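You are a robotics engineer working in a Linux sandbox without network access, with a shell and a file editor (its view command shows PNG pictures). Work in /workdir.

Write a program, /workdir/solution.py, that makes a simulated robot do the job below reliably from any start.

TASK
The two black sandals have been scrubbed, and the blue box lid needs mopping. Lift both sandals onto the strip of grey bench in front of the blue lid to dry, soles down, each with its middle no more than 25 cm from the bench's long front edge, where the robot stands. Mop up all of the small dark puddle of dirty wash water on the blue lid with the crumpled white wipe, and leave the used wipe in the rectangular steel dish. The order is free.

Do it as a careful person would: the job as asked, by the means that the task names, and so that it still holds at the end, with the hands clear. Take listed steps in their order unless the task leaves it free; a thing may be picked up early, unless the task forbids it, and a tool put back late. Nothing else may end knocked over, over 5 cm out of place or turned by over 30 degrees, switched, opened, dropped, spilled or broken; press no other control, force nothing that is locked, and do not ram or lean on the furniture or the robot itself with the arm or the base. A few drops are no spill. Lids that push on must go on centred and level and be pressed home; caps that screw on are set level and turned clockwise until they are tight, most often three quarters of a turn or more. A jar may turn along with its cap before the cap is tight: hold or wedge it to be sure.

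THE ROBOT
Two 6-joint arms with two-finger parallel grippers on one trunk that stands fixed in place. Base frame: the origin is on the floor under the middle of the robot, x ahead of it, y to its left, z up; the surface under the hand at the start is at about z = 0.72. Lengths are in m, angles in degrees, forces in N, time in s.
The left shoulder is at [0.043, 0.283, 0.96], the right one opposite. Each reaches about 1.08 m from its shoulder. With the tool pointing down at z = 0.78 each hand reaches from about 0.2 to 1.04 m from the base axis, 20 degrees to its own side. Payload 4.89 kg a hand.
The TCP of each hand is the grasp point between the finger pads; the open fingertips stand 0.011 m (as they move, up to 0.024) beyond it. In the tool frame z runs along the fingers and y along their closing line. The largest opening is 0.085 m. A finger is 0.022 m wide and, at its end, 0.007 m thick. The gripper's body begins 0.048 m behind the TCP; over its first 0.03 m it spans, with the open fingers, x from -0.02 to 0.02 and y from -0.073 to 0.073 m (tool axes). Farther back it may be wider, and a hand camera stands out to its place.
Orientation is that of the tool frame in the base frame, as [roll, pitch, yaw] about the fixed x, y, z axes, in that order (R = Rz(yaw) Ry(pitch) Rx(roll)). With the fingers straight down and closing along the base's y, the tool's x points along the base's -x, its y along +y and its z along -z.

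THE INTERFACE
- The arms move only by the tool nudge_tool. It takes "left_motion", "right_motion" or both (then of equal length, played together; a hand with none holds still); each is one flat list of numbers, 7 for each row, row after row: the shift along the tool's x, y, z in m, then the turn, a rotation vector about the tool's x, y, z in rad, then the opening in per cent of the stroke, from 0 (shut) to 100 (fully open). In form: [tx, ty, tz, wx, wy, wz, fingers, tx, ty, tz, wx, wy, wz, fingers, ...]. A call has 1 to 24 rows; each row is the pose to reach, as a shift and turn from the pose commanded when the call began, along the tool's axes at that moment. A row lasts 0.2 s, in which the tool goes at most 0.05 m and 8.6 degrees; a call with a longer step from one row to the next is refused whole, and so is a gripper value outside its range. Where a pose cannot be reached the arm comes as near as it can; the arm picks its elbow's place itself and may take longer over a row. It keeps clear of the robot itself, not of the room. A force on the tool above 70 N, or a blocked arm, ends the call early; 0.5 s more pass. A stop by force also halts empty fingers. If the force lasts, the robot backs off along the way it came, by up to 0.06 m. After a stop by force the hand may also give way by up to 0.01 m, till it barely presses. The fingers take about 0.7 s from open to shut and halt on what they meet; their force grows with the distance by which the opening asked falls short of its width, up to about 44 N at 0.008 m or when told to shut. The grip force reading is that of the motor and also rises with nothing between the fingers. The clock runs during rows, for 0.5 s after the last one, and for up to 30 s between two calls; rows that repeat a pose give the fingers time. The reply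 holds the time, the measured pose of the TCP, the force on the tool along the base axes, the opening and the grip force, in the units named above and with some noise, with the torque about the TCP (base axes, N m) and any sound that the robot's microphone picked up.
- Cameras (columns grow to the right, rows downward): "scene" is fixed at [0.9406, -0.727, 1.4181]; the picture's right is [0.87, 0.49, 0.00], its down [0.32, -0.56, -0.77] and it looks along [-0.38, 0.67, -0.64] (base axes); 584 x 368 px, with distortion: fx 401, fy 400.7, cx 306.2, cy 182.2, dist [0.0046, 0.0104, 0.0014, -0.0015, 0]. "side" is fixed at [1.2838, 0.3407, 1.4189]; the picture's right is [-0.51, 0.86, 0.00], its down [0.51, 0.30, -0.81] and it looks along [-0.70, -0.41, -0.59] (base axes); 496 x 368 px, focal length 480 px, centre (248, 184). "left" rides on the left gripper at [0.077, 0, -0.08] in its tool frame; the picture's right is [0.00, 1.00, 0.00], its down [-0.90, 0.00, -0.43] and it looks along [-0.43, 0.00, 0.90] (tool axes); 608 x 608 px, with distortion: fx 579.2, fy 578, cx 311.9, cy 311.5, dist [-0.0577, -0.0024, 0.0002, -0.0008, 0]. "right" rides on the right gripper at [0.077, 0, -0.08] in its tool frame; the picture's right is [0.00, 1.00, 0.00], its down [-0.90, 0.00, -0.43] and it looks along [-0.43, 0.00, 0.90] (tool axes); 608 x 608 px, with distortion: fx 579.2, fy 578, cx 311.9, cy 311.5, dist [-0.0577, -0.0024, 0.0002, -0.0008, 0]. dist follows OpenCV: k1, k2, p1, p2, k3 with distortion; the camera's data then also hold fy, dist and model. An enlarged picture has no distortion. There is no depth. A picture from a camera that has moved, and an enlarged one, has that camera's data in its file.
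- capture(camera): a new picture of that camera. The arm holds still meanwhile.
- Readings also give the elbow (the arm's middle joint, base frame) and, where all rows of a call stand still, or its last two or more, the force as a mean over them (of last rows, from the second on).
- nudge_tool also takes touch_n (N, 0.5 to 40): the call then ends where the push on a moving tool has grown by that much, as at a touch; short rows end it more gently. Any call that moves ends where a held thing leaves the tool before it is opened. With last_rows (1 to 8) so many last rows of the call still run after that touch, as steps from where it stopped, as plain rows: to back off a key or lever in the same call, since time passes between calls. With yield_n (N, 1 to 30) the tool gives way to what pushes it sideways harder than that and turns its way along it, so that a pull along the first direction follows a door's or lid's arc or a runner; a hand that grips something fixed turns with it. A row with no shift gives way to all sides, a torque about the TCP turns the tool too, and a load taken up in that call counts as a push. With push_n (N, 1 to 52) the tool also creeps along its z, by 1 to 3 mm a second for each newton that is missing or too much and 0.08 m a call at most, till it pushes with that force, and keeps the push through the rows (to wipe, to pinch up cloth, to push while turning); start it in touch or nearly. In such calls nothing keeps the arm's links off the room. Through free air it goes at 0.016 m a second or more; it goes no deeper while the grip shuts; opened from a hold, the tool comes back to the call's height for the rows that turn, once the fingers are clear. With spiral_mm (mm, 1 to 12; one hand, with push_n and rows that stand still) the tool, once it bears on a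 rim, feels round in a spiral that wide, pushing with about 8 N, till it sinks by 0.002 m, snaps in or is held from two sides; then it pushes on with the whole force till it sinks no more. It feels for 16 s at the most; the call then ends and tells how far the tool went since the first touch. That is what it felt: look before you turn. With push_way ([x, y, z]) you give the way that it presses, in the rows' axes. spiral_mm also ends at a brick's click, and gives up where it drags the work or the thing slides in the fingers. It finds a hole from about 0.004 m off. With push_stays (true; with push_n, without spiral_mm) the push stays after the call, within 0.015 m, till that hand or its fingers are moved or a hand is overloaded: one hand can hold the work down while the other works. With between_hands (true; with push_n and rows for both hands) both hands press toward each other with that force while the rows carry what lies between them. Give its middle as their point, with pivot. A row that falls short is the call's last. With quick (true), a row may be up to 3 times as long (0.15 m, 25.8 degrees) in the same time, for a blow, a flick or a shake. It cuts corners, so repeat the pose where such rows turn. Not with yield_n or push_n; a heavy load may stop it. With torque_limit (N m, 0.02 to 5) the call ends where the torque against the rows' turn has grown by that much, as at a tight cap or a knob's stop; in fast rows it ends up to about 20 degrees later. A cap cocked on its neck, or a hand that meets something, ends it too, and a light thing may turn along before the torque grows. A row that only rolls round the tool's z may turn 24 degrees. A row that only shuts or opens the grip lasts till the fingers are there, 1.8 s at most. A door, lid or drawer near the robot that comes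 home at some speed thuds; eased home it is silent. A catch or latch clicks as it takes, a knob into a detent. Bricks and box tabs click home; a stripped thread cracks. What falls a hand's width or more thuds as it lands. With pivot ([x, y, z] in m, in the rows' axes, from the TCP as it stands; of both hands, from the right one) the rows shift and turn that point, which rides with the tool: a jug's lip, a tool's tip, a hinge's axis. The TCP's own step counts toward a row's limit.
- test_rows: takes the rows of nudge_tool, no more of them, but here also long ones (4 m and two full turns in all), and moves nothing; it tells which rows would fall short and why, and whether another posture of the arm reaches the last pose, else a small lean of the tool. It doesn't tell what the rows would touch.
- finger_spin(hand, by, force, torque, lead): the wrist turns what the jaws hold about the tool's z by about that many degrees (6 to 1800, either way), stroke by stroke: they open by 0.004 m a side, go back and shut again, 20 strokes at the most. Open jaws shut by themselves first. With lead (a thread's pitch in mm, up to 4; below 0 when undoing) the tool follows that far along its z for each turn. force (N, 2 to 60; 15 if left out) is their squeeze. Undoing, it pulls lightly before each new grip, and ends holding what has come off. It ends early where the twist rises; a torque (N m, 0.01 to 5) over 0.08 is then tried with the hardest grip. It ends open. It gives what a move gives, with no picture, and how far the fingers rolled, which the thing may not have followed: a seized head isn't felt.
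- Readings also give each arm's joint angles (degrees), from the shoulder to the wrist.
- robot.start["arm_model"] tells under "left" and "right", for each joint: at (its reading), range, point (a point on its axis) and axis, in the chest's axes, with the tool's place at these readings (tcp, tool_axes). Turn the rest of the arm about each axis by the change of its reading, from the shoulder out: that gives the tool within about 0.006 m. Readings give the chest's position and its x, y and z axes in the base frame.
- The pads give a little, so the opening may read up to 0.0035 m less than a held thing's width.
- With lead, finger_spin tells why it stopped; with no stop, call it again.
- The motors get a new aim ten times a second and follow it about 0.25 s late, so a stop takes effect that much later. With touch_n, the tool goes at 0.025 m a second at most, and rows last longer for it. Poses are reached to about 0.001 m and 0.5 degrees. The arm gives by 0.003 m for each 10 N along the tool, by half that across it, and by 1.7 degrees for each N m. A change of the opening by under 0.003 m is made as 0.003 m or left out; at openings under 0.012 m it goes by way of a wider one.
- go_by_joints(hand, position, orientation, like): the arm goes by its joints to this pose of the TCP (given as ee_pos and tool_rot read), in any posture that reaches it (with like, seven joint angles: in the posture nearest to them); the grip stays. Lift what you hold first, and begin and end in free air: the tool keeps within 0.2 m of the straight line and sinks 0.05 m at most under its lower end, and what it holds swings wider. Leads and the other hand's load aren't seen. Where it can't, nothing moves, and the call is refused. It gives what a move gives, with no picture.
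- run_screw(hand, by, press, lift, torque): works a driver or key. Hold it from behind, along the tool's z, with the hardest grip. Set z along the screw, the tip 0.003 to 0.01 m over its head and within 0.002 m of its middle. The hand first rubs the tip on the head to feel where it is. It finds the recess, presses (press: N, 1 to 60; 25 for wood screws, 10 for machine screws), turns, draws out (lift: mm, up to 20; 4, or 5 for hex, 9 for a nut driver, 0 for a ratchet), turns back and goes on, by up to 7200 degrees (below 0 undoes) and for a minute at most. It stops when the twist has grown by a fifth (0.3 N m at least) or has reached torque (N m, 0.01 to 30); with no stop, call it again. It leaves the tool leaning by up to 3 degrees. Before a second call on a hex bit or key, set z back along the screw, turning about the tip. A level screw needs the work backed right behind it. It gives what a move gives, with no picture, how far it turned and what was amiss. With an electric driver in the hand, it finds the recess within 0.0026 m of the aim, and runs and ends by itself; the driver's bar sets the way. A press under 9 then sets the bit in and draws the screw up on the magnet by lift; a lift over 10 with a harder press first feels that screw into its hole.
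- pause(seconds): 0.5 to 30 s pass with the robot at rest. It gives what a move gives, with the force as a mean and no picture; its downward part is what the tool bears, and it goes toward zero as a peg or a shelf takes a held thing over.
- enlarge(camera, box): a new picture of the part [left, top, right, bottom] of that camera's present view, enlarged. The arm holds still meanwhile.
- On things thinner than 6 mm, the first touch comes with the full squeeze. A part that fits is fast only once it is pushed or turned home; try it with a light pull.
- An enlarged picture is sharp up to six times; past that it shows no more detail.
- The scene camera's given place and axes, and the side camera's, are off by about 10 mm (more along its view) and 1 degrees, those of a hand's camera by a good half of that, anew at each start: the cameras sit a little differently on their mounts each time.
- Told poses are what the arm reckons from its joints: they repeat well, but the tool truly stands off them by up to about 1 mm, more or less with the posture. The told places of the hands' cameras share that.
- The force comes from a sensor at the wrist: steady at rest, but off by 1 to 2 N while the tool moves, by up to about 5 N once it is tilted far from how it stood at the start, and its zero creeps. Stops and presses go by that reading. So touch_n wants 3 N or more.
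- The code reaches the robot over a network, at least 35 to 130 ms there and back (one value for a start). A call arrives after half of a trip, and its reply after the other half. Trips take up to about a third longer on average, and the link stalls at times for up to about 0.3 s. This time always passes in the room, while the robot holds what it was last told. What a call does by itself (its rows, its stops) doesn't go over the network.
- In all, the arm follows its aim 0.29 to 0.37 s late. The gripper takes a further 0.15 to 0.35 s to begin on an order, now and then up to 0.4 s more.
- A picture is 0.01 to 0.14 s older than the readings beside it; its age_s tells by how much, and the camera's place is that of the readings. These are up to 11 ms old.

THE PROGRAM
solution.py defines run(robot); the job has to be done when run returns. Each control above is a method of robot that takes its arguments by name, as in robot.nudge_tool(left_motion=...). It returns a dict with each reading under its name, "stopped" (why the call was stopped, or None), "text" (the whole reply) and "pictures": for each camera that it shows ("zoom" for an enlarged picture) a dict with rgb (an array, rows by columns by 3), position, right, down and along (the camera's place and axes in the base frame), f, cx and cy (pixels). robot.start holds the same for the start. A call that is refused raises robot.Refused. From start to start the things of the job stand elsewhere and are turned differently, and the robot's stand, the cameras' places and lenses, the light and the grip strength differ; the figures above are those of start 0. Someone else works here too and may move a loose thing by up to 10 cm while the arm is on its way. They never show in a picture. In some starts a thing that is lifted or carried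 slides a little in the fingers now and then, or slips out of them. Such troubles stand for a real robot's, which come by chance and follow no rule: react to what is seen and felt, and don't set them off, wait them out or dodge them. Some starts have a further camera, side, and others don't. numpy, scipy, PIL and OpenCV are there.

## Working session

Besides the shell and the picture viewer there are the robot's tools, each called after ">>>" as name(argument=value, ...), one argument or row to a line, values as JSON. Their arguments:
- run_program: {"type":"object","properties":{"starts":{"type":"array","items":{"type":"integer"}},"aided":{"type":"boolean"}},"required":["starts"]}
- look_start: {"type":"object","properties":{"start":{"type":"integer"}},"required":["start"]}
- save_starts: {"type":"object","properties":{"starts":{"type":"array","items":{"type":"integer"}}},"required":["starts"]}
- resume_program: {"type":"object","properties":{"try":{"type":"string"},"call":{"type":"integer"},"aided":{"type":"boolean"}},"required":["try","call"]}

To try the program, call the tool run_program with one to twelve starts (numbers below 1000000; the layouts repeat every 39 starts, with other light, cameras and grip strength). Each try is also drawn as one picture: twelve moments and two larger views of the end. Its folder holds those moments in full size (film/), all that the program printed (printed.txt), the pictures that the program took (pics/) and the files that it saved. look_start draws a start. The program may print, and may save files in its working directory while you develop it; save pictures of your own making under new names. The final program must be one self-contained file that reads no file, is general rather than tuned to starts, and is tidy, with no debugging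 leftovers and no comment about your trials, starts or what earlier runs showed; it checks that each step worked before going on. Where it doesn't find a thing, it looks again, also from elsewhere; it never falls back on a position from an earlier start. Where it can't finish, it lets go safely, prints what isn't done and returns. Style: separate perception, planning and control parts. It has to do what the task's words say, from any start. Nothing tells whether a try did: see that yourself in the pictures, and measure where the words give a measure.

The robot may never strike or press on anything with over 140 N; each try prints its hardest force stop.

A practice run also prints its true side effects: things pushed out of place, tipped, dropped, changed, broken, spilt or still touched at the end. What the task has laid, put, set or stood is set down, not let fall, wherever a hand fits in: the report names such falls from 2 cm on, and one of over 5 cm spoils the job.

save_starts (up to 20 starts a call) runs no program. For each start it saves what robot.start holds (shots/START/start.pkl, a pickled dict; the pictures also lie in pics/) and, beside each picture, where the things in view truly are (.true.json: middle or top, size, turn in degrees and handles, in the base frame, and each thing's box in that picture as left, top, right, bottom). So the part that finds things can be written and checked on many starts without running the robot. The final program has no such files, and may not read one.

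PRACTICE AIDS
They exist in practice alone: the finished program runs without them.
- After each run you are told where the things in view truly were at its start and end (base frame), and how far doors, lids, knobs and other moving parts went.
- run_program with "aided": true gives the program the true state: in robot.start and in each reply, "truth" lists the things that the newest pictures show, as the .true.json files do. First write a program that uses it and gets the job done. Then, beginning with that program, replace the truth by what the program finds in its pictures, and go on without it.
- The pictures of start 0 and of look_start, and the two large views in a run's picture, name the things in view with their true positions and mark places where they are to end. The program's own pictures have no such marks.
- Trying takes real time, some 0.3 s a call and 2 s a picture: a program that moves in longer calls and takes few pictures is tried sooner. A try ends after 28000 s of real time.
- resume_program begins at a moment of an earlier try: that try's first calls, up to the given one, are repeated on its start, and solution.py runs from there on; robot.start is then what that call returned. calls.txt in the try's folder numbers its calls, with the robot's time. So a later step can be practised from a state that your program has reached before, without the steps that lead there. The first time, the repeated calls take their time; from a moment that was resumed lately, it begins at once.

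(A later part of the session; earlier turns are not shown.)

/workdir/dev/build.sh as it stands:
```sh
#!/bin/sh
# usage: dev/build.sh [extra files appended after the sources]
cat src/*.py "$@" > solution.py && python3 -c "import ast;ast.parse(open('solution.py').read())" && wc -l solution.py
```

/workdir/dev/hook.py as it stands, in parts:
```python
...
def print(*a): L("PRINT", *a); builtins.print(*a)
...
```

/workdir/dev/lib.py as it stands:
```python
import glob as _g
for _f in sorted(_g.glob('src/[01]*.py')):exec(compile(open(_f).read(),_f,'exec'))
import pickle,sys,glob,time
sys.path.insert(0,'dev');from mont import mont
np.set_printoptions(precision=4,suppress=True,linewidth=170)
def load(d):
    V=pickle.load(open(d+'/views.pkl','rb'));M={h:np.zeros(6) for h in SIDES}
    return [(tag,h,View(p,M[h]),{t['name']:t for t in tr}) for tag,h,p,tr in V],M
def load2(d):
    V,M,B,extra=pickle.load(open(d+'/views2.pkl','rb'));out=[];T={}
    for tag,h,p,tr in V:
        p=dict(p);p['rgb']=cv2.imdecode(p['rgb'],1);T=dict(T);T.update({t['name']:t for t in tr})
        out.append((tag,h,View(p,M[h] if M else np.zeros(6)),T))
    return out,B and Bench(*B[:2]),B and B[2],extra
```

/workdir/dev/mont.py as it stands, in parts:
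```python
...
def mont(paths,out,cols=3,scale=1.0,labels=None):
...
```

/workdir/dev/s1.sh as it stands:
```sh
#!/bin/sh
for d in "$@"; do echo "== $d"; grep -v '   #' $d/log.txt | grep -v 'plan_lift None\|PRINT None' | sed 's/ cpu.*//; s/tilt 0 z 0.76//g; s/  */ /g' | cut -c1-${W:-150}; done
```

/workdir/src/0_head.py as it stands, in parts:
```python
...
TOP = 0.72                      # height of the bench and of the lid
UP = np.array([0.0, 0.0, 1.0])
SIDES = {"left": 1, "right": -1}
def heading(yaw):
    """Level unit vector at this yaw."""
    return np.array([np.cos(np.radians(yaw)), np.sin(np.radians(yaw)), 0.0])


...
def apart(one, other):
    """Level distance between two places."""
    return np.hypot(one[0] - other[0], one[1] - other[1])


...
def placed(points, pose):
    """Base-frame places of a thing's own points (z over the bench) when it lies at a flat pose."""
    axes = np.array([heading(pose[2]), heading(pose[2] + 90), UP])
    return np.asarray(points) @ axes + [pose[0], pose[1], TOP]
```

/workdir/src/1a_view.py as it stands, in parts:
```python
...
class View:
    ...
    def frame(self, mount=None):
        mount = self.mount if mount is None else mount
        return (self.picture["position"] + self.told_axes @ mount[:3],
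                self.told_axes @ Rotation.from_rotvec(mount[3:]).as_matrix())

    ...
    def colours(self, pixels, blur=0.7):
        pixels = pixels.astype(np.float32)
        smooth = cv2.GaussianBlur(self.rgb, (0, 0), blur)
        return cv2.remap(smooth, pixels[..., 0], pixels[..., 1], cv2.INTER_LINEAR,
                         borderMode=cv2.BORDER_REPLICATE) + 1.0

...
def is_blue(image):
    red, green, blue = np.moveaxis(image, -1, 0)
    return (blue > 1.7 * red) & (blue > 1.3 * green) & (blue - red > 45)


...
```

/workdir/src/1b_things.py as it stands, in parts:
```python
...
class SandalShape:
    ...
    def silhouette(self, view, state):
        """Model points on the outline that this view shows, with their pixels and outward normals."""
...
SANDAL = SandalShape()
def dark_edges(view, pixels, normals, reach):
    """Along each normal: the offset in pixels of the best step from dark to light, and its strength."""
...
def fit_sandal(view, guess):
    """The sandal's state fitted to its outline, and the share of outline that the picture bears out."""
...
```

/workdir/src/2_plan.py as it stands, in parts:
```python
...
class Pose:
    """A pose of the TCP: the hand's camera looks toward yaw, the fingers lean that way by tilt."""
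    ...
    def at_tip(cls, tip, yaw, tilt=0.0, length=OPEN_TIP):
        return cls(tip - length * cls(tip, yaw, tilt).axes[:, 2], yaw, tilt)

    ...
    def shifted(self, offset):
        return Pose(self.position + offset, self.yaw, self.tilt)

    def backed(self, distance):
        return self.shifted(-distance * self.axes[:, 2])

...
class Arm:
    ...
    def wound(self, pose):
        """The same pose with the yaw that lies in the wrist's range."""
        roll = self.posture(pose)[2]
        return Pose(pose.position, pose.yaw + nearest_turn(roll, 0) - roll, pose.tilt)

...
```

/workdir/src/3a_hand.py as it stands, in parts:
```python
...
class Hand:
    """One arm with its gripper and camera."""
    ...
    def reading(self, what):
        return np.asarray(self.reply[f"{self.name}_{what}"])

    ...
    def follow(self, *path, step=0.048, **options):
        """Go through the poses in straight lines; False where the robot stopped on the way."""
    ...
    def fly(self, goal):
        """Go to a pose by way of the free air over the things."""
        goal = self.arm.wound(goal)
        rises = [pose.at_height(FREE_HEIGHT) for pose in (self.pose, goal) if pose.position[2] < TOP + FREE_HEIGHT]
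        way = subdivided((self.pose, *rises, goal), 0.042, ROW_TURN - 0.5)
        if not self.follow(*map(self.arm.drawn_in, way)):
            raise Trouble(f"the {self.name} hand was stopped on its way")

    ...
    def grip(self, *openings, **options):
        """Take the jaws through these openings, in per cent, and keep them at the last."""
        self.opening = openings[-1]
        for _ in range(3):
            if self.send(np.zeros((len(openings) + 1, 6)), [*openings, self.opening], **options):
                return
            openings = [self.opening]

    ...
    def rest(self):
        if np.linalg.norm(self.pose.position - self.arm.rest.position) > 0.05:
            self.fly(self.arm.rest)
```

```bash
cd /workdir; W=130 dev/s1.sh runs/028_start0 | sed -n '1,16p;50,70p'; for k in 9 25 3 0; do echo "-- $k"; grep -n -B7 -A3 'not in the f\|force on' runs/028_start$k/log.txt | cut -c1-230 | sed 's/  */ /g'; done
```

```text
== runs/028_start0
 45.0 fit_mount [-0.0054 0.0024 -0.0011 -0.012 -0.0063 0.0044] 
 66.1 fit_mount [-0.0005 -0.0071 -0.0113 -0.0138 0.0084 0.0047] 
 66.1 things [0.24 0.15 0. ] [0.6804 0.0244] ['ERR [0.4 0.1] dyaw -0.4 ', 'ERR [-0.8 0.3] dyaw -0.5 '] dish ERR [1.2 1.6] dyaw -0.
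 82.7 inspect_sandal [ 0.7166 0.2091 135.4182 1. ] ERR [0.6 0.1] dyaw -0.6 
 82.7 plan_lift ['left -55,-1 T-180 t-5', ([ 0.41 , 0.268, 180. ])] 
 109.5 inspect_sandal [ 0.4072 0.2668 180.5739 1. ] ERR [ 0.2 -1.2] dyaw -0.4 
 116.9 inspect_sandal [ 0.9007 -0.0938 172.7156 -0.9492] ERR [-0.3 1.2] dyaw -0.3 
 116.9 plan_tow ['right 123,-2 T-180 t10', ([ 0.841, -0.094, 172.716])] 
 123.3 PRINT Trying again: the sandal is no longer where it was seen.
 127.1 inspect_sandal [ 0.9004 -0.0939 172.6823 -0.9624] ERR [-0.6 1.1] dyaw -0.3 
 127.1 plan_tow ['right 123,-2 T-180 t10', ([ 0.84 , -0.094, 172.682])] 
 133.1 PRINT Trying again: the sandal is no longer where it was seen.
 136.9 inspect_sandal [ 0.9008 -0.094 172.7245 -0.9317] ERR [-0.2 1. ] dyaw -0.3 
 136.9 plan_tow ['right 123,-2 T-180 t10', ([ 0.841, -0.094, 172.725])] 
 142.8 PRINT Trying again: the sandal is no longer where it was seen.
 259.0 inspect_sandal [ 0.9008 -0.0938 172.7031 -0.9394] ERR [-0.2 1.2] dyaw -0.3 
 259.0 plan_tow ['right 123,-2 T-180 t10', ([ 0.841, -0.094, 172.703])] 
 265.1 PRINT Trying again: the sandal is no longer where it was seen.
 269.0 inspect_sandal [ 0.9008 -0.0939 172.745 -0.9635] ERR [-0.2 1.1] dyaw -0.3 
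 269.0 plan_tow ['right 123,-2 T-180 t10', ([ 0.841, -0.094, 172.745])] 
 275.1 PRINT Trying again: the sandal is no longer where it was seen.
 279.0 inspect_sandal [ 0.9009 -0.094 172.7145 -0.9606] ERR [-0.1 1. ] dyaw -0.3 
 279.0 plan_tow ['right 123,-2 T-180 t10', ([ 0.841, -0.094, 172.714])] 
 299.1 PRINT The sandal is not in the fingers.
 306.3 inspect_sandal [ 0.8675 -0.0906 175.3613 -0.8938] ERR [0.5 0.4] dyaw 0.4 
 306.3 plan_tow ['right 123,-2 T-180 t0', ([ 0.839, -0.098, 175.361])] 
 332.3 inspect_sandal [ 0.8402 -0.0947 177.538 -0.968 ] ERR [0.2 1.3] dyaw -0.5 
 332.3 plan_lift ['right -57,1 T-180 t0', ([ 0.41 , 0.028, 180. ])] 
 372.5 inspect_sandal [ 0.4085 0.0275 179.3076 -1. ] ERR [ 0.5 -0.5] dyaw -0.7 
 372.5 dry_sandals True 
 377.1 end
-- 9
17- 109.9 inspect_sandal [ 0.4051 0.2686 134.8466 1. ] ERR [-1.9 0.6] dyaw -0.2 tilt 0 z 0.76 cpu 1.6
18- 118.1 inspect_sandal [ 0.9592 -0.1425 316.9617 -1. ] ERR [-0.8 -0.5] dyaw -0.0 tilt 0 z 0.76 cpu 0.8
19- 118.1 plan_lift ['right -55,1 T-360 t5', ([ 0.408, 0.048, 360. ])] cpu 0.1
20- 125.5 #69 right [0.9176, -0.1016, 0.761] F [0.1, -0.7, -0.1] w 0.0853 0.0 {'touch_n': 6} S[0.960 -0.142 -43 t0 f0] 
21- 126.5 #70 right [0.9175, -0.1016, 0.7613] F [-0.1, -0.4, -0.2] w 0.0853 0.0 S[0.960 -0.142 -43 t0 f0] 
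22- 128.0 #71 right [0.9198, -0.1013, 0.7485] F [-1.5, 1.7, 8.1] w 0.0861 2.7 S[0.960 -0.142 -43 t0 f-1] 
23- 129.0 #72 right [0.92, -0.1013, 0.7475] F [-0.6, 1.4, 6.4] w 0.0864 3.0 S[0.960 -0.142 -43 t0 f-2] 
24: 130.6 #73 right [0.9237, -0.1019, 0.7626] F [-1.6, -3.7, 3.6] w 0.0423 9.5 S[0.979 -0.127 -44 t2 f-1] stopped in row 1 (right hand): the force on the tool passed its limit at 70 N (the readings are from after the
25- 132.2 #74 right [0.9229, -0.1022, 0.7631] F [-1.0, -1.4, 5.3] w 0.0 29.1 S[0.990 -0.122 -49 t0 f-1] 
26: 132.2 PRINT The sandal is not in the fingers.
27- 134.0 #75 right [0.9228, -0.1022, 0.7584] F [-0.1, -0.3, -0.4] w 0.0853 0.0 S[0.978 -0.123 -40 t0 f0] 
28- 139.1 inspect_sandal [ 0.9777 -0.1246 320.206 -1. ] ERR [-0.3 -1.6] dyaw 0.2 tilt 0 z 0.76 cpu 0.8
29- 140.9 inspect_sandal [ 0.9775 -0.1246 320.1779 -1. ] ERR [-0.5 -1.6] dyaw 0.2 tilt 0 z 0.76 cpu 0.7
--
32- 150.5 #84 right [0.9325, -0.0848, 0.7603] F [0.1, -0.3, -0.6] w 0.0853 0.1 S[0.978 -0.123 -40 t0 f0] 
33- 151.9 #85 right [0.9361, -0.0874, 0.7434] F [-0.6, 0.1, 2.8] w 0.0853 0.6 S[0.978 -0.124 -39 t0 f0] 
34- 153.0 #86 right [0.9361, -0.0877, 0.7428] F [0.1, -0.7, 1.4] w 0.0853 0.2 S[0.978 -0.124 -39 t0 f0] 
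35- 155.0 #87 right [0.9362, -0.0875, 0.7463] F [-3.5, 1.5, 6.3] w 0.0597 32.7 S[0.980 -0.127 -40 t0 f0] 
36- 156.3 #88 right [0.9356, -0.0882, 0.768] F [0.6, -0.4, -1.6] w 0.058 31.9 S[0.980 -0.128 -40 t0 f21] 
37- 160.9 #89 right [0.4463, -0.0651, 0.7725] F [0.5, -0.1, -1.7] w 0.058 31.3 S[0.491 -0.105 -40 t0 f26] 
38- 162.8 #90 right [0.3522, 0.05, 0.7725] F [-0.1, -0.1, -1.5] w 0.058 31.4 S[0.412 0.048 0 t1 f25] 
39: 164.8 #91 right [0.353, 0.05, 0.7467] F [-1.6, -1.4, 3.3] w 0.058 31.6 {'touch_n': 12} S[0.412 0.048 0 t0 f0] stopped in row 5 (right hand): the force on the tool changed by as much as was asked; the commanded pose now l
40- 166.4 #92 right [0.353, 0.0501, 0.7467] F [-0.1, 0.3, 0.0] w 0.0853 0.0 S[0.412 0.048 0 t0 f0] 
41- 175.3 inspect_sandal [ 0.4111 0.0473 -0.0467 -1. ] ERR [-0.9 -0.7] dyaw -0.0 tilt 0 z 0.76 cpu 1.3
42- 175.3 dry_sandals True cpu 7.4
-- 25
5- 83.8 plan_lift ['left -55,-1 T-180 t-5', ([ 0.41, 0.36, 180. ])] cpu 0.1
6- 90.4 #50 left [0.758, 0.2197, 0.7614] F [-0.1, 0.3, -0.1] w 0.085 0.1 {'touch_n': 6} S[0.716 0.259 136 t0 f0] 
7- 91.6 #51 left [0.758, 0.2197, 0.7616] F [0.1, -0.2, 0.0] w 0.085 0.1 S[0.716 0.259 136 t0 f0] 
8- 93.2 #52 left [0.7579, 0.2211, 0.7428] F [0.7, 0.2, 0.1] w 0.085 0.1 S[0.716 0.259 136 t0 f0] 
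9- 94.3 #53 left [0.7579, 0.2211, 0.7427] F [0.5, 0.4, -0.2] w 0.085 0.2 S[0.716 0.259 136 t0 f0] 
10- 96.6 #54 left [0.7584, 0.2207, 0.7452] F [-1.3, -0.4, 8.3] w 0.0569 38.4 S[0.715 0.261 136 t0 f0] 
11- 98.6 #55 left [0.7573, 0.2211, 0.7707] F [-0.1, -0.2, -1.1] w 0.0569 34.1 S[0.710 0.262 137 t9 f-4] 
12: 100.1 #56 left [0.7186, 0.2542, 0.7884] F [1.1, 1.2, -0.8] w 0.0589 38.3 S[0.677 0.293 133 t16 f-7] stopped in row 5 (left hand): the force on the tool passed its limit at 74 N (the readings are from after the 
13- 102.7 #57 left [0.7205, 0.2529, 0.7461] F [0.5, -0.1, 0.7] w 0.0585 33.8 {'touch_n': 12} S[0.682 0.288 137 t3 f-1] 
14- 104.2 #58 left [0.7205, 0.2528, 0.7454] F [-0.2, -0.1, -0.3] w 0.085 0.1 S[0.681 0.286 137 t0 f0] 
15- 108.1 inspect_sandal [ 0.6802 0.2856 137.7965 1. ] ERR [-0.8 -0.4] dyaw -0.2 tilt 0 z 0.76 cpu 1.1
-- 3
19- 121.2 plan_tow ['left 124,10 T-160 t10', ([ 0.92 , -0.051, 97.814])] cpu 1.4
20- 136.5 #69 left [0.8909, 0.043, 0.7604] F [1.4, -0.4, -0.6] w 0.0851 0.1 {'touch_n': 6} S[0.980 -0.052 128 t0 f0] 
21- 137.7 #70 left [0.8909, 0.043, 0.7606] F [1.2, -0.6, -0.4] w 0.0851 0.0 S[0.980 -0.052 128 t0 f0] 
22- 139.2 #71 left [0.8934, 0.0413, 0.7423] F [0.9, 0.0, 0.5] w 0.0851 0.0 S[0.980 -0.052 128 t0 f0] 
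23- 140.3 #72 left [0.8933, 0.0412, 0.7424] F [0.8, 0.2, 0.1] w 0.0851 0.1 S[0.980 -0.052 128 t0 f0] 
24- 142.2 #73 left [0.8935, 0.0411, 0.7456] F [0.1, -0.8, 2.7] w 0.0 24.3 stopped in row 1 (left hand): the held thing left the tool; the commanded pose is now the measured one
25- 143.3 #74 left [0.8936, 0.0412, 0.7456] F [0.0, -0.7, 2.7] w 0.0 23.9 
26: 143.3 PRINT The sandal is not in the fingers.
27- 145.4 #75 left [0.8936, 0.0418, 0.7454] F [1.1, -0.1, 0.1] w 0.0851 0.1 
28- 156.9 inspect_sandal [ 0.9962 -0.064 129.4082 -0.9693] ERR [-0.8 0. ] dyaw -0.6 tilt 0 z 0.76 cpu 0.7
29- 156.9 plan_lift None cpu 0.0
-- 0
86- 291.2 #134 right [0.7771, -0.0755, 0.7428] F [0.1, -0.7, 0.2] w 0.0852 0.0 S[0.901 -0.095 173 t0 f0] 
87- 292.3 #135 right [0.7771, -0.0756, 0.7428] F [0.1, -0.6, -0.2] w 0.0852 0.0 S[0.901 -0.095 173 t0 f0] 
88- 293.7 #136 right [0.7768, -0.0751, 0.7432] F [0.3, 0.2, 0.3] w 0.0604 42.7 S[0.906 -0.090 176 t0 f0] stopped in row 2 (right hand): the held thing left the tool; the commanded pose is now the measured one
89- 294.9 #137 right [0.7776, -0.0752, 0.7447] F [0.6, -0.7, 2.7] w 0.0503 36.0 S[0.905 -0.090 176 t0 f0] 
90- 295.8 #138 right [0.7767, -0.0758, 0.7455] F [0.1, 0.0, -1.1] w 0.0503 35.8 S[0.904 -0.091 175 t0 f0] 
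91- 297.8 #139 right [0.7475, -0.075, 0.7488] F [0.8, -1.1, -1.1] w 0.0496 39.5 S[0.876 -0.091 175 t1 f-1] 
92- 299.1 #140 right [0.7168, -0.0758, 0.7476] F [0.3, -0.7, -0.8] w 0.0056 1.6 stopped in row 3 (right hand): the held thing left the tool; the commanded pose is now the measured one
93: 299.1 PRINT The sandal is not in the fingers.
94- 301.0 #141 right [0.7169, -0.0759, 0.7476] F [0.6, -0.6, -0.5] w 0.0852 0.1 
95- 306.3 inspect_sandal [ 0.8675 -0.0906 175.3613 -0.8938] ERR [0.5 0.4] dyaw 0.4 tilt 0 z 0.76 cpu 0.6
96- 306.3 plan_lift None cpu 0.0
```

```bash
cd /workdir; cat > dev/v3.py <<'EOF'
exec(open('dev/lib.py').read())
ims=[];lab=[]
for d in sys.argv[1:]:
    V=load2(d)[0];last=None
    for tag,h,v,T in V:
        if not tag.startswith('approach'):continue
        t=min((T[n] for n in T if 'sandal' in n),key=lambda t:apart(t['centre'],v.frame()[0]));s=np.r_[t['centre'][:2],t['yaw'],1 if 'right' in t['name'] else -1]
        st,q=fit_sandal(v,s);e=((st-s)[:3]*[1e3,1e3,1]).round()
        print(d[-7:],'q%.2f'%q,e,end=' | ')
        if (q<.6 or abs(e).max()>6) and last!=d:
            last=d;im=v.picture['rgb'][...,::-1].copy()
            for p in SANDAL.silhouette(v,s)[1]:cv2.circle(im,tuple(p.astype(int)),1,(0,0,255),-1)
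            ims.append(im);lab.append('%s q%.2f %s'%(d[-7:],q,e))
    print()
mont(ims,'view/a.png',3,.7,lab)
EOF
python3 dev/v3.py runs/028_start{0,16,17,22,3,9,25,21}; head -5 runs/028_start9/calls.txt
```

```text
_start0 q0.83 [-0. -1. -0.] | _start0 q0.49 [ 2. -2. -4.] | _start0 q0.43 [ 2. -3. -4.] | _start0 q0.47 [ 2. -3. -4.] | _start0 q0.46 [ 2. -2. -4.] | _start0 q0.49 [ 2. -3. -4.] | _start0 q0.47 [ 2. -3. -4.] | _start0 q0.47 [ 2. -3. -4.] | _start0 q0.49 [ 2. -3. -4.] | _start0 q0.45 [ 2. -3. -4.] | _start0 q0.45 [ 2. -3. -4.] | _start0 q0.50 [ 2. -3. -4.] | _start0 q0.51 [ 2. -3. -4.] | _start0 q0.45 [ 2. -3. -4.] | _start0 q0.47 [ 2. -2. -4.] | _start0 q0.48 [ 2. -3. -4.] | _start0 q0.46 [ 2. -3. -4.] | _start0 q0.51 [ 2. -3. -4.] | _start0 q0.67 [ 2. -2. -2.] | _start0 q0.77 [ 0. -0. -0.] | 
start16 q0.77 [-1. -1. -0.] | start16 q0.47 [ 1. -5. -4.] | start16 q0.48 [ 0. -5. -5.] | start16 q0.47 [ 1. -5. -4.] | start16 q0.51 [ 0. -5. -5.] | start16 q0.71 [-1. -3.  0.] | 
start17 q0.85 [1. 1. 0.] | start17 q0.51 [-1. -2. -3.] | start17 q0.51 [-1. -3. -4.] | start17 q0.51 [-0. -3. -4.] | start17 q0.51 [ 0. -3. -3.] | start17 q0.76 [-1.  0.  1.] | 
start22 q0.77 [-0. -1.  0.] | start22 q0.49 [ 3. -4. -5.] | start22 q0.49 [ 3. -5. -5.] | start22 q0.50 [ 3. -4. -5.] | start22 q0.44 [ 3. -4. -4.] | start22 q0.50 [ 3. -5. -5.] | start22 q0.46 [ 3. -4. -5.] | start22 q0.51 [ 3. -4. -5.] | start22 q0.78 [ 1. -0. -1.] | 
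_start3 q0.75 [-1. -0. -0.] | _start3 q0.66 [-0. -2. -2.] | _start3 q0.47 [-3. -4. -5.] | _start3 q0.50 [-3. -4. -5.] | _start3 q0.91 [-1.  1.  0.] | _start3 q0.84 [ 3.  0. -0.] | 
_start9 q0.75 [-1. -0. -0.] | _start9 q0.79 [-2. -2. -1.] | _start9 q0.83 [ 0. -2.  0.] | 
start25 q0.79 [-1. -1. -0.] | start25 q0.83 [-0. -1. -0.] | start25 q0.74 [-1.  2.  1.] | 
start21 q0.77 [ 1. -0. -0.] | start21 q0.80 [-1.  0. -0.] | 
1 2.5 s nudge_tool
2 4.7 s nudge_tool
3 4.7 s capture
4 7.0 s nudge_tool
5 7.0 s capture
```

View /workdir/view/a.png

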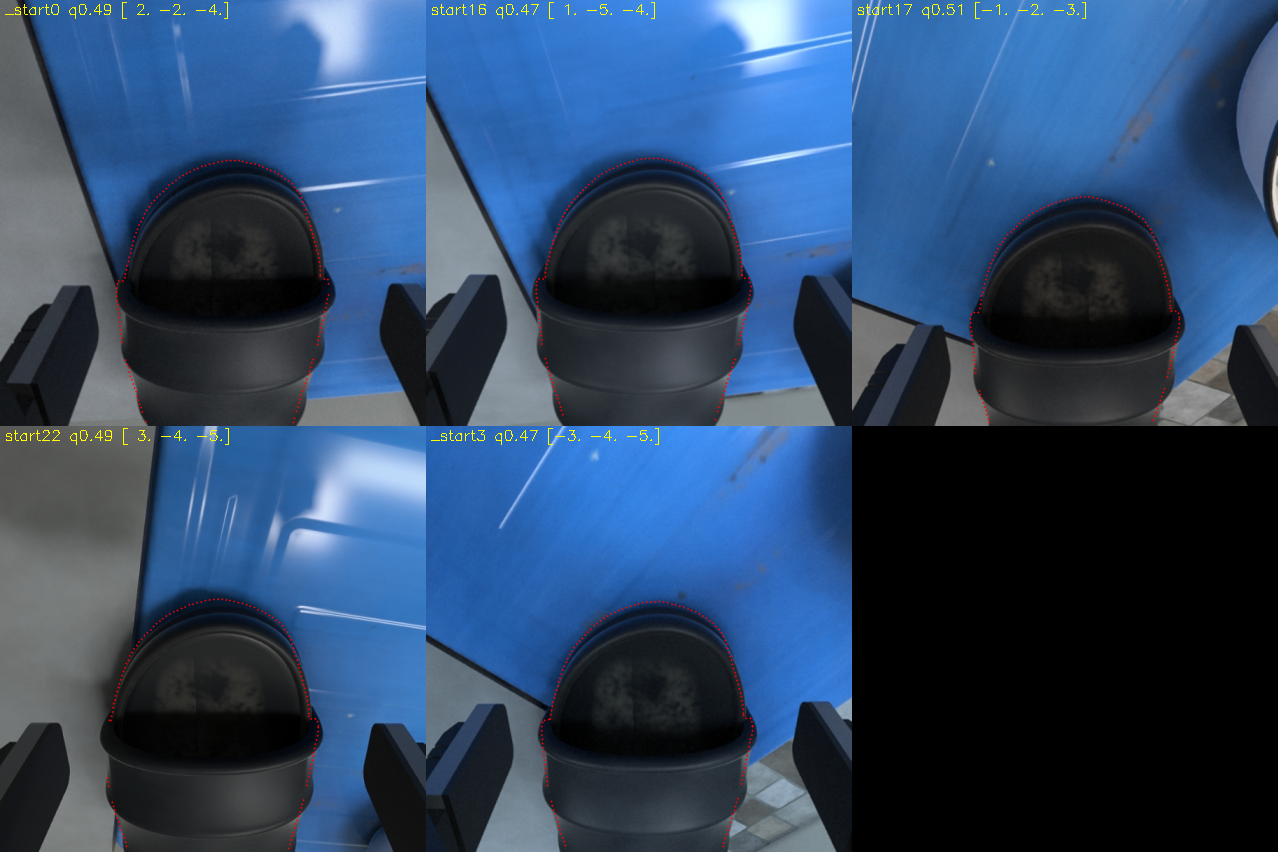

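```bash
cd /workdir; cat > dev/v4.py <<'EOF'
exec(open('dev/lib.py').read())
def lies(view,state,reach):
    _, pixels, normals = SANDAL.silhouette(view, state)
    if len(pixels)<10:return 0
    scale = view.picture["f"] / np.linalg.norm(view.frame()[0] - [*state[:2], TOP + 0.03])
    return np.mean(dark_edges(view, pixels, normals, round(reach * scale))[1] > 0.25)
def lies2(view,state,reach):
    _, pixels, normals = SANDAL.silhouette(view, state)
    if len(pixels)<10:return 0
    scale = view.picture["f"] / np.linalg.norm(view.frame()[0] - [*state[:2], TOP + 0.03])
    inner,outer=(view.colours((pixels+normals*scale*o)[None],2)[0] for o in(-reach,reach))
    return np.mean((outer[:,2]>1.35*inner[:,2])&~is_blue(inner))
R=[]
for d in sys.argv[1:]:
    V=load2(d)[0];last=None
    for tag,h,v,T in V:
        if not tag.startswith('approach'):continue
        t=min((T[n] for n in T if 'sandal' in n),key=lambda t:apart(t['centre'],v.frame()[0]));s=np.r_[t['centre'][:2],t['yaw'],1 if 'right' in t['name'] else -1]
        if last is not None and apart(last,v.frame()[0])<.002:continue
        last=v.frame()[0]
        R.append([[f(v,s,r)]+[max(f(v,s+[*(m*heading(s[2]+a)),0],r) for a in range(0,360,45)) for m in(.02,.04)] for f,r in((lies,.005),(lies2,.008),(lies2,.012))])
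R=np.array(R);print(len(R));print(R.min(0).round(2),np.median(R,0).round(2),R.max(0).round(2),sep='\n')
EOF
python3 dev/v4.py runs/028_start*
```

```text
36
[[0.72 0.27 0.17]
 [0.86 0.56 0.42]
 [0.75 0.66 0.46]]
[[0.9  0.55 0.38]
 [0.98 0.73 0.57]
 [0.99 0.89 0.73]]
[[0.99 0.76 0.61]
 [1.   0.89 0.66]
 [1.   1.   0.82]]
```

```bash
cd /workdir; cat > dev/x8.py <<'EOF'


import builtins,random,os
random.seed(os.urandom(8))
_log=open('log.txt','w')
np.set_printoptions(precision=2,suppress=True,linewidth=200)
def run(robot):
    Hs={h:Hand(robot,h) for h in SIDES};last={t['name']:t for t in robot.start['truth']};H=Hs['left'];Hs['right'].rest()
    name='black right sandal'
    def T():
        for t in H.reply['truth']:last[t['name']]=t
        return last[name]
    def S():t=T();return np.r_[t['centre'][:2],t['yaw'],1]
    def tf():t=T();return 't%d f%d'%(t['tilt'],1000*(t['foot_top_z'][0]-.72))
    def P(*a):builtins.print(*a,file=_log,flush=True)
    H.fly(Pose(np.r_[S()[:2],.95],-44.))
    def pose(s,off,lean=5):return H.arm.wound(Pose.at_tip(placed([-.0555,-.0017+off,.012],s),s[2]+180,-lean))
    for off in (0,0,.001,-.001,.002,-.002,.003,-.003,.005,-.005,.0015,-.0015,.0025,-.0025):
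        H.follow(pose(S(),off).backed(.05));s=S();p=pose(s,off)
        H.follow(p.backed(.018));free=H.load();w0=H.width
        H.follow(p,step=.005);ld=H.load()-free
        P('off(tool y) %.1f'%(-off*1e3),'load',ld,'dw %.1f'%(1e3*(H.width-w0)),'dpos',1e3*(H.pose.position-p.position)@p.axes,tf(),((S()-s)[:3]*[1e3,1e3,1]).round())
    for i in range(24):
        H.follow(pose(S(),0).backed(.05));s=S();p=pose(s,0);H.follow(p.backed(.018));free=H.load()
        H.follow(p,step=.005);ld=H.load()-free
        if ld[2]<-3:P('landed',ld);continue
        H.grip(0);H.follow(p.shifted(UP*.03),step=.01);P('lift',H.load()-free,'w%d/%d'%(H.width*1e3,H.reading('finger_force')),tf())
        H.follow(p.shifted(UP*.002),step=.01);H.grip(100)
        if T()['tilt']>20:break
EOF
dev/build.sh dev/x8.py
```

```text
1441 solution.py
```

>>> run_program(
  starts=[9,25],
  aided=true,
)

```text
start 9: the program ran to its end; ended at 392 s after 319 calls; force stops 0; side effects: none; picture: runs/029_start9/film.png
truly, at the start (base frame, m): black right sandal middle [0.716, 0.209, 0.76], turned 136.0 degrees; bench front top [0.378, 0.12, 0.72], turned -90.0 degrees; black left sandal middle [0.96, -0.142, 0.76], turned -43.0 degrees; white wipe middle [0.759, -0.385, 0.731], its own corners [[0.755, -0.305, 0.727], [0.687, -0.45, 0.722], [0.801, -0.483, 0.72], [0.78, -0.311, 0.725]], 61% lying open; steel dish for used swabs middle [0.504, -0.277, 0.729], turned 48.0 degrees; pale blue toothbrush middle [0.72, 0.4, 0.727], turned 0.0 degrees
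truly, at the end (base frame, m): black right sandal middle [0.667, 0.244, 0.76], turned 139.0 degrees; bench front top [0.378, 0.12, 0.72], turned -90.0 degrees; black left sandal middle [0.96, -0.142, 0.76], turned -43.0 degrees; white wipe middle [0.759, -0.385, 0.731], its own corners [[0.755, -0.305, 0.727], [0.687, -0.45, 0.722], [0.801, -0.483, 0.72], [0.78, -0.311, 0.725]], 61% lying open; steel dish for used swabs middle [0.504, -0.277, 0.729], turned 48.0 degrees; pale blue toothbrush middle [0.72, 0.4, 0.727], turned 0.0 degrees; cotton swab middle [0.867, 0.334, 0.74], turned -66.0 degrees; cotton swab middle [0.868, 0.339, 0.747], turned -74.0 degrees; cotton swab middle [0.871, 0.336, 0.741], turned -66.0 degrees; cotton swab middle [0.865, 0.345, 0.743], turned -99.0 degrees; cotton swab middle [0.87, 0.344, 0.743], turned -99.0 degrees; cotton swab middle [0.867, 0.349, 0.738], turned -112.0 degrees; cotton swab middle [0.874, 0.342, 0.737], turned -112.0 degrees; cotton swab middle [0.872, 0.349, 0.738], turned -112.0 degrees; cotton swab middle [0.883, 0.336, 0.726], turned 23.0 degrees; cotton swab middle [0.87, 0.353, 0.732], turned -124.0 degrees
truly, parts that move: steel pump dish slides from 0 (shut) to 6 (open) mm: -0 at the start, -0 to -0 on the way, -0 at the end

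start 25: the program ran to its end; ended at 429 s after 315 calls; force stops 0; side effects: none; picture: runs/029_start25/film.png
truly, at the start (base frame, m): black right sandal middle [0.716, 0.259, 0.76], turned 136.0 degrees; bench front top [0.378, 0.17, 0.72], turned -90.0 degrees; black left sandal middle [0.948, -0.074, 0.76], turned 90.0 degrees; white wipe middle [0.759, -0.335, 0.731], its own corners [[0.755, -0.255, 0.727], [0.687, -0.4, 0.722], [0.801, -0.433, 0.72], [0.78, -0.261, 0.725]], 61% lying open; steel dish for used swabs middle [0.444, -0.293, 0.729], turned 150.0 degrees; pale blue toothbrush middle [0.72, 0.45, 0.727], turned 0.0 degrees; cotton swab middle [0.868, 0.389, 0.747], turned -74.0 degrees; cotton swab middle [0.865, 0.395, 0.743], turned -99.0 degrees; cotton swab middle [0.87, 0.394, 0.743], turned -99.0 degrees; cotton swab middle [0.867, 0.384, 0.741], turned -66.0 degrees; cotton swab middle [0.876, 0.397, 0.746], turned -99.0 degrees; cotton swab middle [0.871, 0.386, 0.741], turned -66.0 degrees; cotton swab middle [0.867, 0.399, 0.738], turned -112.0 degrees; cotton swab middle [0.881, 0.398, 0.746], turned -99.0 degrees; cotton swab middle [0.875, 0.39, 0.741], turned -66.0 degrees; cotton swab middle [0.887, 0.396, 0.749], turned -68.0 degrees
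truly, at the end (base frame, m): black right sandal middle [0.667, 0.293, 0.76], turned 135.0 degrees; bench front top [0.378, 0.17, 0.72], turned -90.0 degrees; black left sandal middle [0.948, -0.074, 0.76], turned 90.0 degrees; white wipe middle [0.759, -0.335, 0.731], its own corners [[0.755, -0.255, 0.727], [0.687, -0.4, 0.722], [0.801, -0.433, 0.72], [0.78, -0.261, 0.725]], 61% lying open; steel dish for used swabs middle [0.444, -0.293, 0.729], turned 150.0 degrees; pale blue toothbrush middle [0.72, 0.45, 0.727], turned 0.0 degrees; cotton swab middle [0.867, 0.384, 0.74], turned -66.0 degrees; cotton swab middle [0.871, 0.38, 0.735], turned -51.0 degrees; cotton swab middle [0.877, 0.375, 0.729], turned -26.0 degrees; cotton swab middle [0.868, 0.389, 0.747], turned -74.0 degrees; cotton swab middle [0.871, 0.386, 0.741], turned -66.0 degrees; cotton swab middle [0.875, 0.382, 0.734], turned -50.0 degrees; cotton swab middle [0.865, 0.395, 0.743], turned -99.0 degrees; cotton swab middle [0.878, 0.38, 0.729], turned -26.0 degrees; cotton swab middle [0.87, 0.394, 0.743], turned -99.0 degrees; cotton swab middle [0.875, 0.39, 0.741], turned -66.0 degrees
truly, parts that move: steel pump dish slides from 0 (shut) to 6 (open) mm: -0 at the start, -0 to -0 on the way, -0 at the end
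```

```bash
cd /workdir; for k in 9 25; do sed 's/  */ /g' runs/029_start$k/log.txt; done
```

```text
off(tool y) 0.0 load [ 0.24 -0.07 -0.28 -0.03 -0.04 -0.03] dw 0.0 dpos [ 0.24 0.08 -0.42] t0 f0 [0. 0. 0.]
off(tool y) 0.0 load [-0.59 0.77 -0.66 0.1 0.07 -0.02] dw 0.0 dpos [-0.58 0.42 0.01] t0 f0 [0. 0. 0.]
off(tool y) -1.0 load [-0.15 1.06 -0.92 -0.02 0.01 0.02] dw 0.0 dpos [ 0.04 0.15 -0.34] t0 f0 [ 0. 0. -1.]
off(tool y) 1.0 load [ 0.59 -0.78 0.55 -0.06 -0.06 -0.02] dw 0.0 dpos [ 0.52 -0.51 0.1 ] t0 f0 [0. 0. 0.]
off(tool y) -2.0 load [-0.36 0.83 -2.64 -0.1 0.02 0.03] dw 0.3 dpos [ 0.09 0.45 -0.84] t0 f0 [-1. 0. -1.]
off(tool y) 2.0 load [ 0.36 -0.07 -0.06 -0.01 -0.05 0.01] dw 0.0 dpos [ 0.36 -0.66 0.29] t0 f0 [1. 1. 0.]
off(tool y) -3.0 load [-0.02 1.49 -0.61 -0. 0.01 -0. ] dw 0.0 dpos [-0.06 -0.04 0.25] t0 f0 [-2. -1. -1.]
off(tool y) 3.0 load [ 1.93 -2.07 -8.04 0.38 -0.15 0.07] dw 1.1 dpos [-0.23 -0.53 -4.28] t0 f-2 [1. 2. 0.]
off(tool y) -5.0 load [ 0.57 1.15 -7.57 -0.35 0. -0.07] dw 1.1 dpos [-0.84 1.39 -3.83] t0 f-1 [-2. -1. -1.]
off(tool y) 5.0 load [ 1.35 -2.49 -9.91 0.43 -0.12 0.06] dw 0.3 dpos [-0.01 -0.61 -4.86] t0 f-2 [0. 0. 0.]
off(tool y) -1.5 load [-0.31 -0.41 0.28 -0.05 0.06 -0.01] dw 0.0 dpos [-0.01 -0.35 0.36] t0 f0 [-2. -1. 0.]
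off(tool y) 1.5 load [-0.25 -0.92 0.28 -0.14 0.04 0.02] dw 0.0 dpos [0.62 0.6 0.41] t0 f0 [1. 1. 0.]
off(tool y) -2.5 load [-0.2 1.14 -0.72 -0.04 0.04 0.02] dw 0.0 dpos [-0.32 -0.19 0.43] t0 f0 [-2. -1. -1.]
off(tool y) 2.5 load [-0.68 -0.9 0.04 -0.08 0.05 -0.01] dw 0.0 dpos [ 0.35 -0.05 0.09] t0 f0 [1. 1. 1.]
lift [ 0.21 -0.08 1.53 -0.02 -0.17 0.01] w58/32 t7 f3
lift [-0.84 0.07 0.73 0.03 0.13 -0.01] w58/31 t9 f-4
lift [-0.21 0.5 3.09 0.07 -0.1 0.01] w58/31 t1 f21
lift [-0.55 0.05 2.25 -0. -0.07 0.01] w57/34 t0 f27
lift [-0.36 -0.28 2.49 -0.04 -0.06 0.03] w57/34 t0 f27
lift [-0.58 -0.08 2.56 -0.01 -0.03 0.01] w58/31 t0 f23
lift [-0.42 -0.57 1.67 -0.06 0.13 -0.03] w58/31 t8 f-4
lift [ 0.57 0.38 2.16 0.06 -0.21 0.02] w58/31 t0 f22
lift [ 0.18 -0.05 2.12 -0.02 -0.14 0.02] w58/31 t0 f22
lift [-0.04 0.16 2.01 0.02 -0.14 0.01] w58/32 t0 f23
lift [-0.38 0.49 1.67 0.06 -0.08 0.02] w58/32 t1 f24
lift [ 0.09 0.16 2.12 0.01 -0.15 -0.01] w57/33 t0 f22
lift [ 0.09 -0.13 2.22 -0.02 -0.13 0.01] w58/32 t0 f23
lift [ 0.26 -0.84 2.33 -0.14 -0.16 0.01] w58/30 t0 f28
lift [-0.57 -0.11 2.55 0. -0.06 0.01] w58/31 t0 f25
lift [ 0.01 0.07 2.21 0. -0.11 0.02] w57/34 t0 f28
lift [-0.31 -0.01 1.89 -0.02 -0.07 -0.01] w57/33 t0 f23
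lift [ 0.06 -0.63 2.11 -0.07 -0.14 0.02] w57/33 t0 f23
lift [ 0.44 -0.32 2.55 -0.03 -0.19 0.01] w57/33 t0 f22
lift [-0.53 -0.92 2.46 -0.11 -0.06 0. ] w57/34 t0 f26
lift [-0.76 -0.16 2.24 -0.03 -0.02 0.01] w58/32 t0 f22
lift [-0.2 -0.15 2.39 -0.03 -0.09 0.03] w57/33 t0 f21
lift [ 0.22 0.02 2.42 0.02 -0.16 0.01] w57/35 t1 f27
lift [-0.05 0.13 2.01 0. -0.15 0.02] w57/35 t1 f23
off(tool y) 0.0 load [-0.13 0.14 -0.11 -0.04 -0.01 0.01] dw 0.0 dpos [ 0.17 -0.14 -0.33] t0 f0 [0. 0. 0.]
off(tool y) 0.0 load [-0.2 -0.36 -0.12 -0.07 0.04 0. ] dw 0.0 dpos [ 0.14 0. -0.03] t0 f0 [0. 0. 0.]
off(tool y) -1.0 load [-0.28 0.91 -1.03 -0.06 0.04 -0.01] dw 0.0 dpos [0.56 0.45 0.11] t0 f0 [ 0. 0. -1.]
off(tool y) 1.0 load [-0.4 -0.65 -0.94 0.08 0.05 -0.05] dw 0.0 dpos [-0.53 -0.16 -0.69] t0 f0 [0. 1. 0.]
off(tool y) -2.0 load [ 0.16 0.71 -0.39 0.01 -0.05 0. ] dw 0.0 dpos [-0.2 0.51 0.04] t0 f0 [-1. -1. -1.]
off(tool y) 2.0 load [ 0.03 0.21 0.5 0.03 0.01 -0.01] dw 0.0 dpos [-0.4 -1.01 0.02] t0 f0 [0. 0. 1.]
off(tool y) -3.0 load [-0.13 0.99 -2.02 -0.13 -0. 0.04] dw 0.4 dpos [ 0.51 0.67 -1.4 ] t0 f0 [-1. -1. -1.]
off(tool y) 3.0 load [ 1.1 -2.09 -7.62 0.38 -0.09 0.08] dw 1.6 dpos [-0.02 -0.74 -4.26] t0 f-2 [1. 1. 1.]
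off(tool y) -5.0 load [ 0.87 1.34 -7.54 -0.34 -0.01 -0.06] dw 1.6 dpos [-0.67 1.66 -3.92] t0 f-2 [-2. -1. -1.]
off(tool y) 5.0 load [ 0.76 -2. -8.75 0.37 -0.04 0.06] dw 1.2 dpos [-0.06 -0.41 -4.66] t0 f-2 [0. 0. 0.]
off(tool y) -1.5 load [ 0.47 1.49 -1.26 -0.07 0.01 -0.01] dw 0.0 dpos [ 0.11 -0.06 -0.94] t0 f0 [-1. 0. -1.]
off(tool y) 1.5 load [-0.58 -1.62 -1.05 -0.01 0.07 -0.02] dw 0.0 dpos [ 0.59 0.11 -0.09] t0 f0 [1. 1. 0.]
off(tool y) -2.5 load [-0.04 1.41 -1.01 -0.11 -0.03 0.02] dw 0.0 dpos [ 0.37 -0.13 -0.11] t0 f0 [-2. -1. 0.]
off(tool y) 2.5 load [ 1.6 -2.91 -8.28 0.32 -0.05 0.11] dw 1.6 dpos [-0.09 0.33 -4.27] t0 f-2 [0. 1. 0.]
lift [-0.1 -0.92 1.7 -0.14 -0.11 -0.02] w56/34 t0 f22
lift [-0.16 0.14 1.99 0. -0.11 0.02] w56/37 t0 f25
lift [-0.02 -0.35 2.61 -0.06 -0.13 0.02] w56/34 t0 f22
lift [ 0.02 0.05 2.31 0.01 -0.17 0.01] w56/34 t0 f25
lift [-0.77 0.17 2.34 0.03 -0.02 0. ] w56/33 t0 f27
lift [-1.11 -0.3 0.3 -0.01 0.13 -0. ] w57/33 t8 f-4
lift [-0.42 0.31 1.87 0.04 -0.09 0. ] w56/35 t1 f19
lift [-0.3 -0.07 2.48 -0.01 -0.08 0.02] w56/35 t0 f22
lift [-0.07 0.06 1.5 0.01 -0.12 0.03] w56/37 t0 f25
lift [ 0.22 -0.3 2.33 -0.06 -0.16 -0.01] w56/35 t0 f22
lift [-0.08 0.2 1.8 0.05 -0.13 0.01] w56/35 t1 f23
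lift [-0.38 -0.19 1.67 -0.03 -0.06 0.03] w56/35 t1 f23
lift [-0.5 -0.28 2.26 -0.06 -0.09 0.03] w56/37 t0 f26
lift [-0.32 0.29 2.18 0.03 -0.08 0.01] w56/35 t0 f23
lift [-0.07 0.21 1.8 -0.02 -0.16 0.01] w56/34 t0 f23
lift [-0.75 0.03 2.14 -0. -0.01 0. ] w56/39 t1 f26
lift [ 0.03 -0. 2.81 -0. -0.14 0.02] w57/33 t0 f23
lift [ 0.28 -0.22 2.43 -0.05 -0.16 0.02] w56/35 t0 f26
lift [-0.06 -0.27 2.3 -0.07 -0.13 0.01] w56/34 t1 f22
lift [-0.2 0.71 2.49 0.09 -0.09 -0.02] w56/38 t0 f28
lift [-0.17 -0.28 1.89 -0.07 -0.15 0.01] w56/37 t0 f28
lift [-0.54 0.37 2.26 0.07 -0.04 0.02] w56/35 t1 f21
lift [-0.93 -0.13 0.81 -0. 0.12 -0.01] w56/34 t9 f-4
lift [ 0.28 0.02 1.73 0.02 -0.18 0.03] w56/35 t1 f22
```

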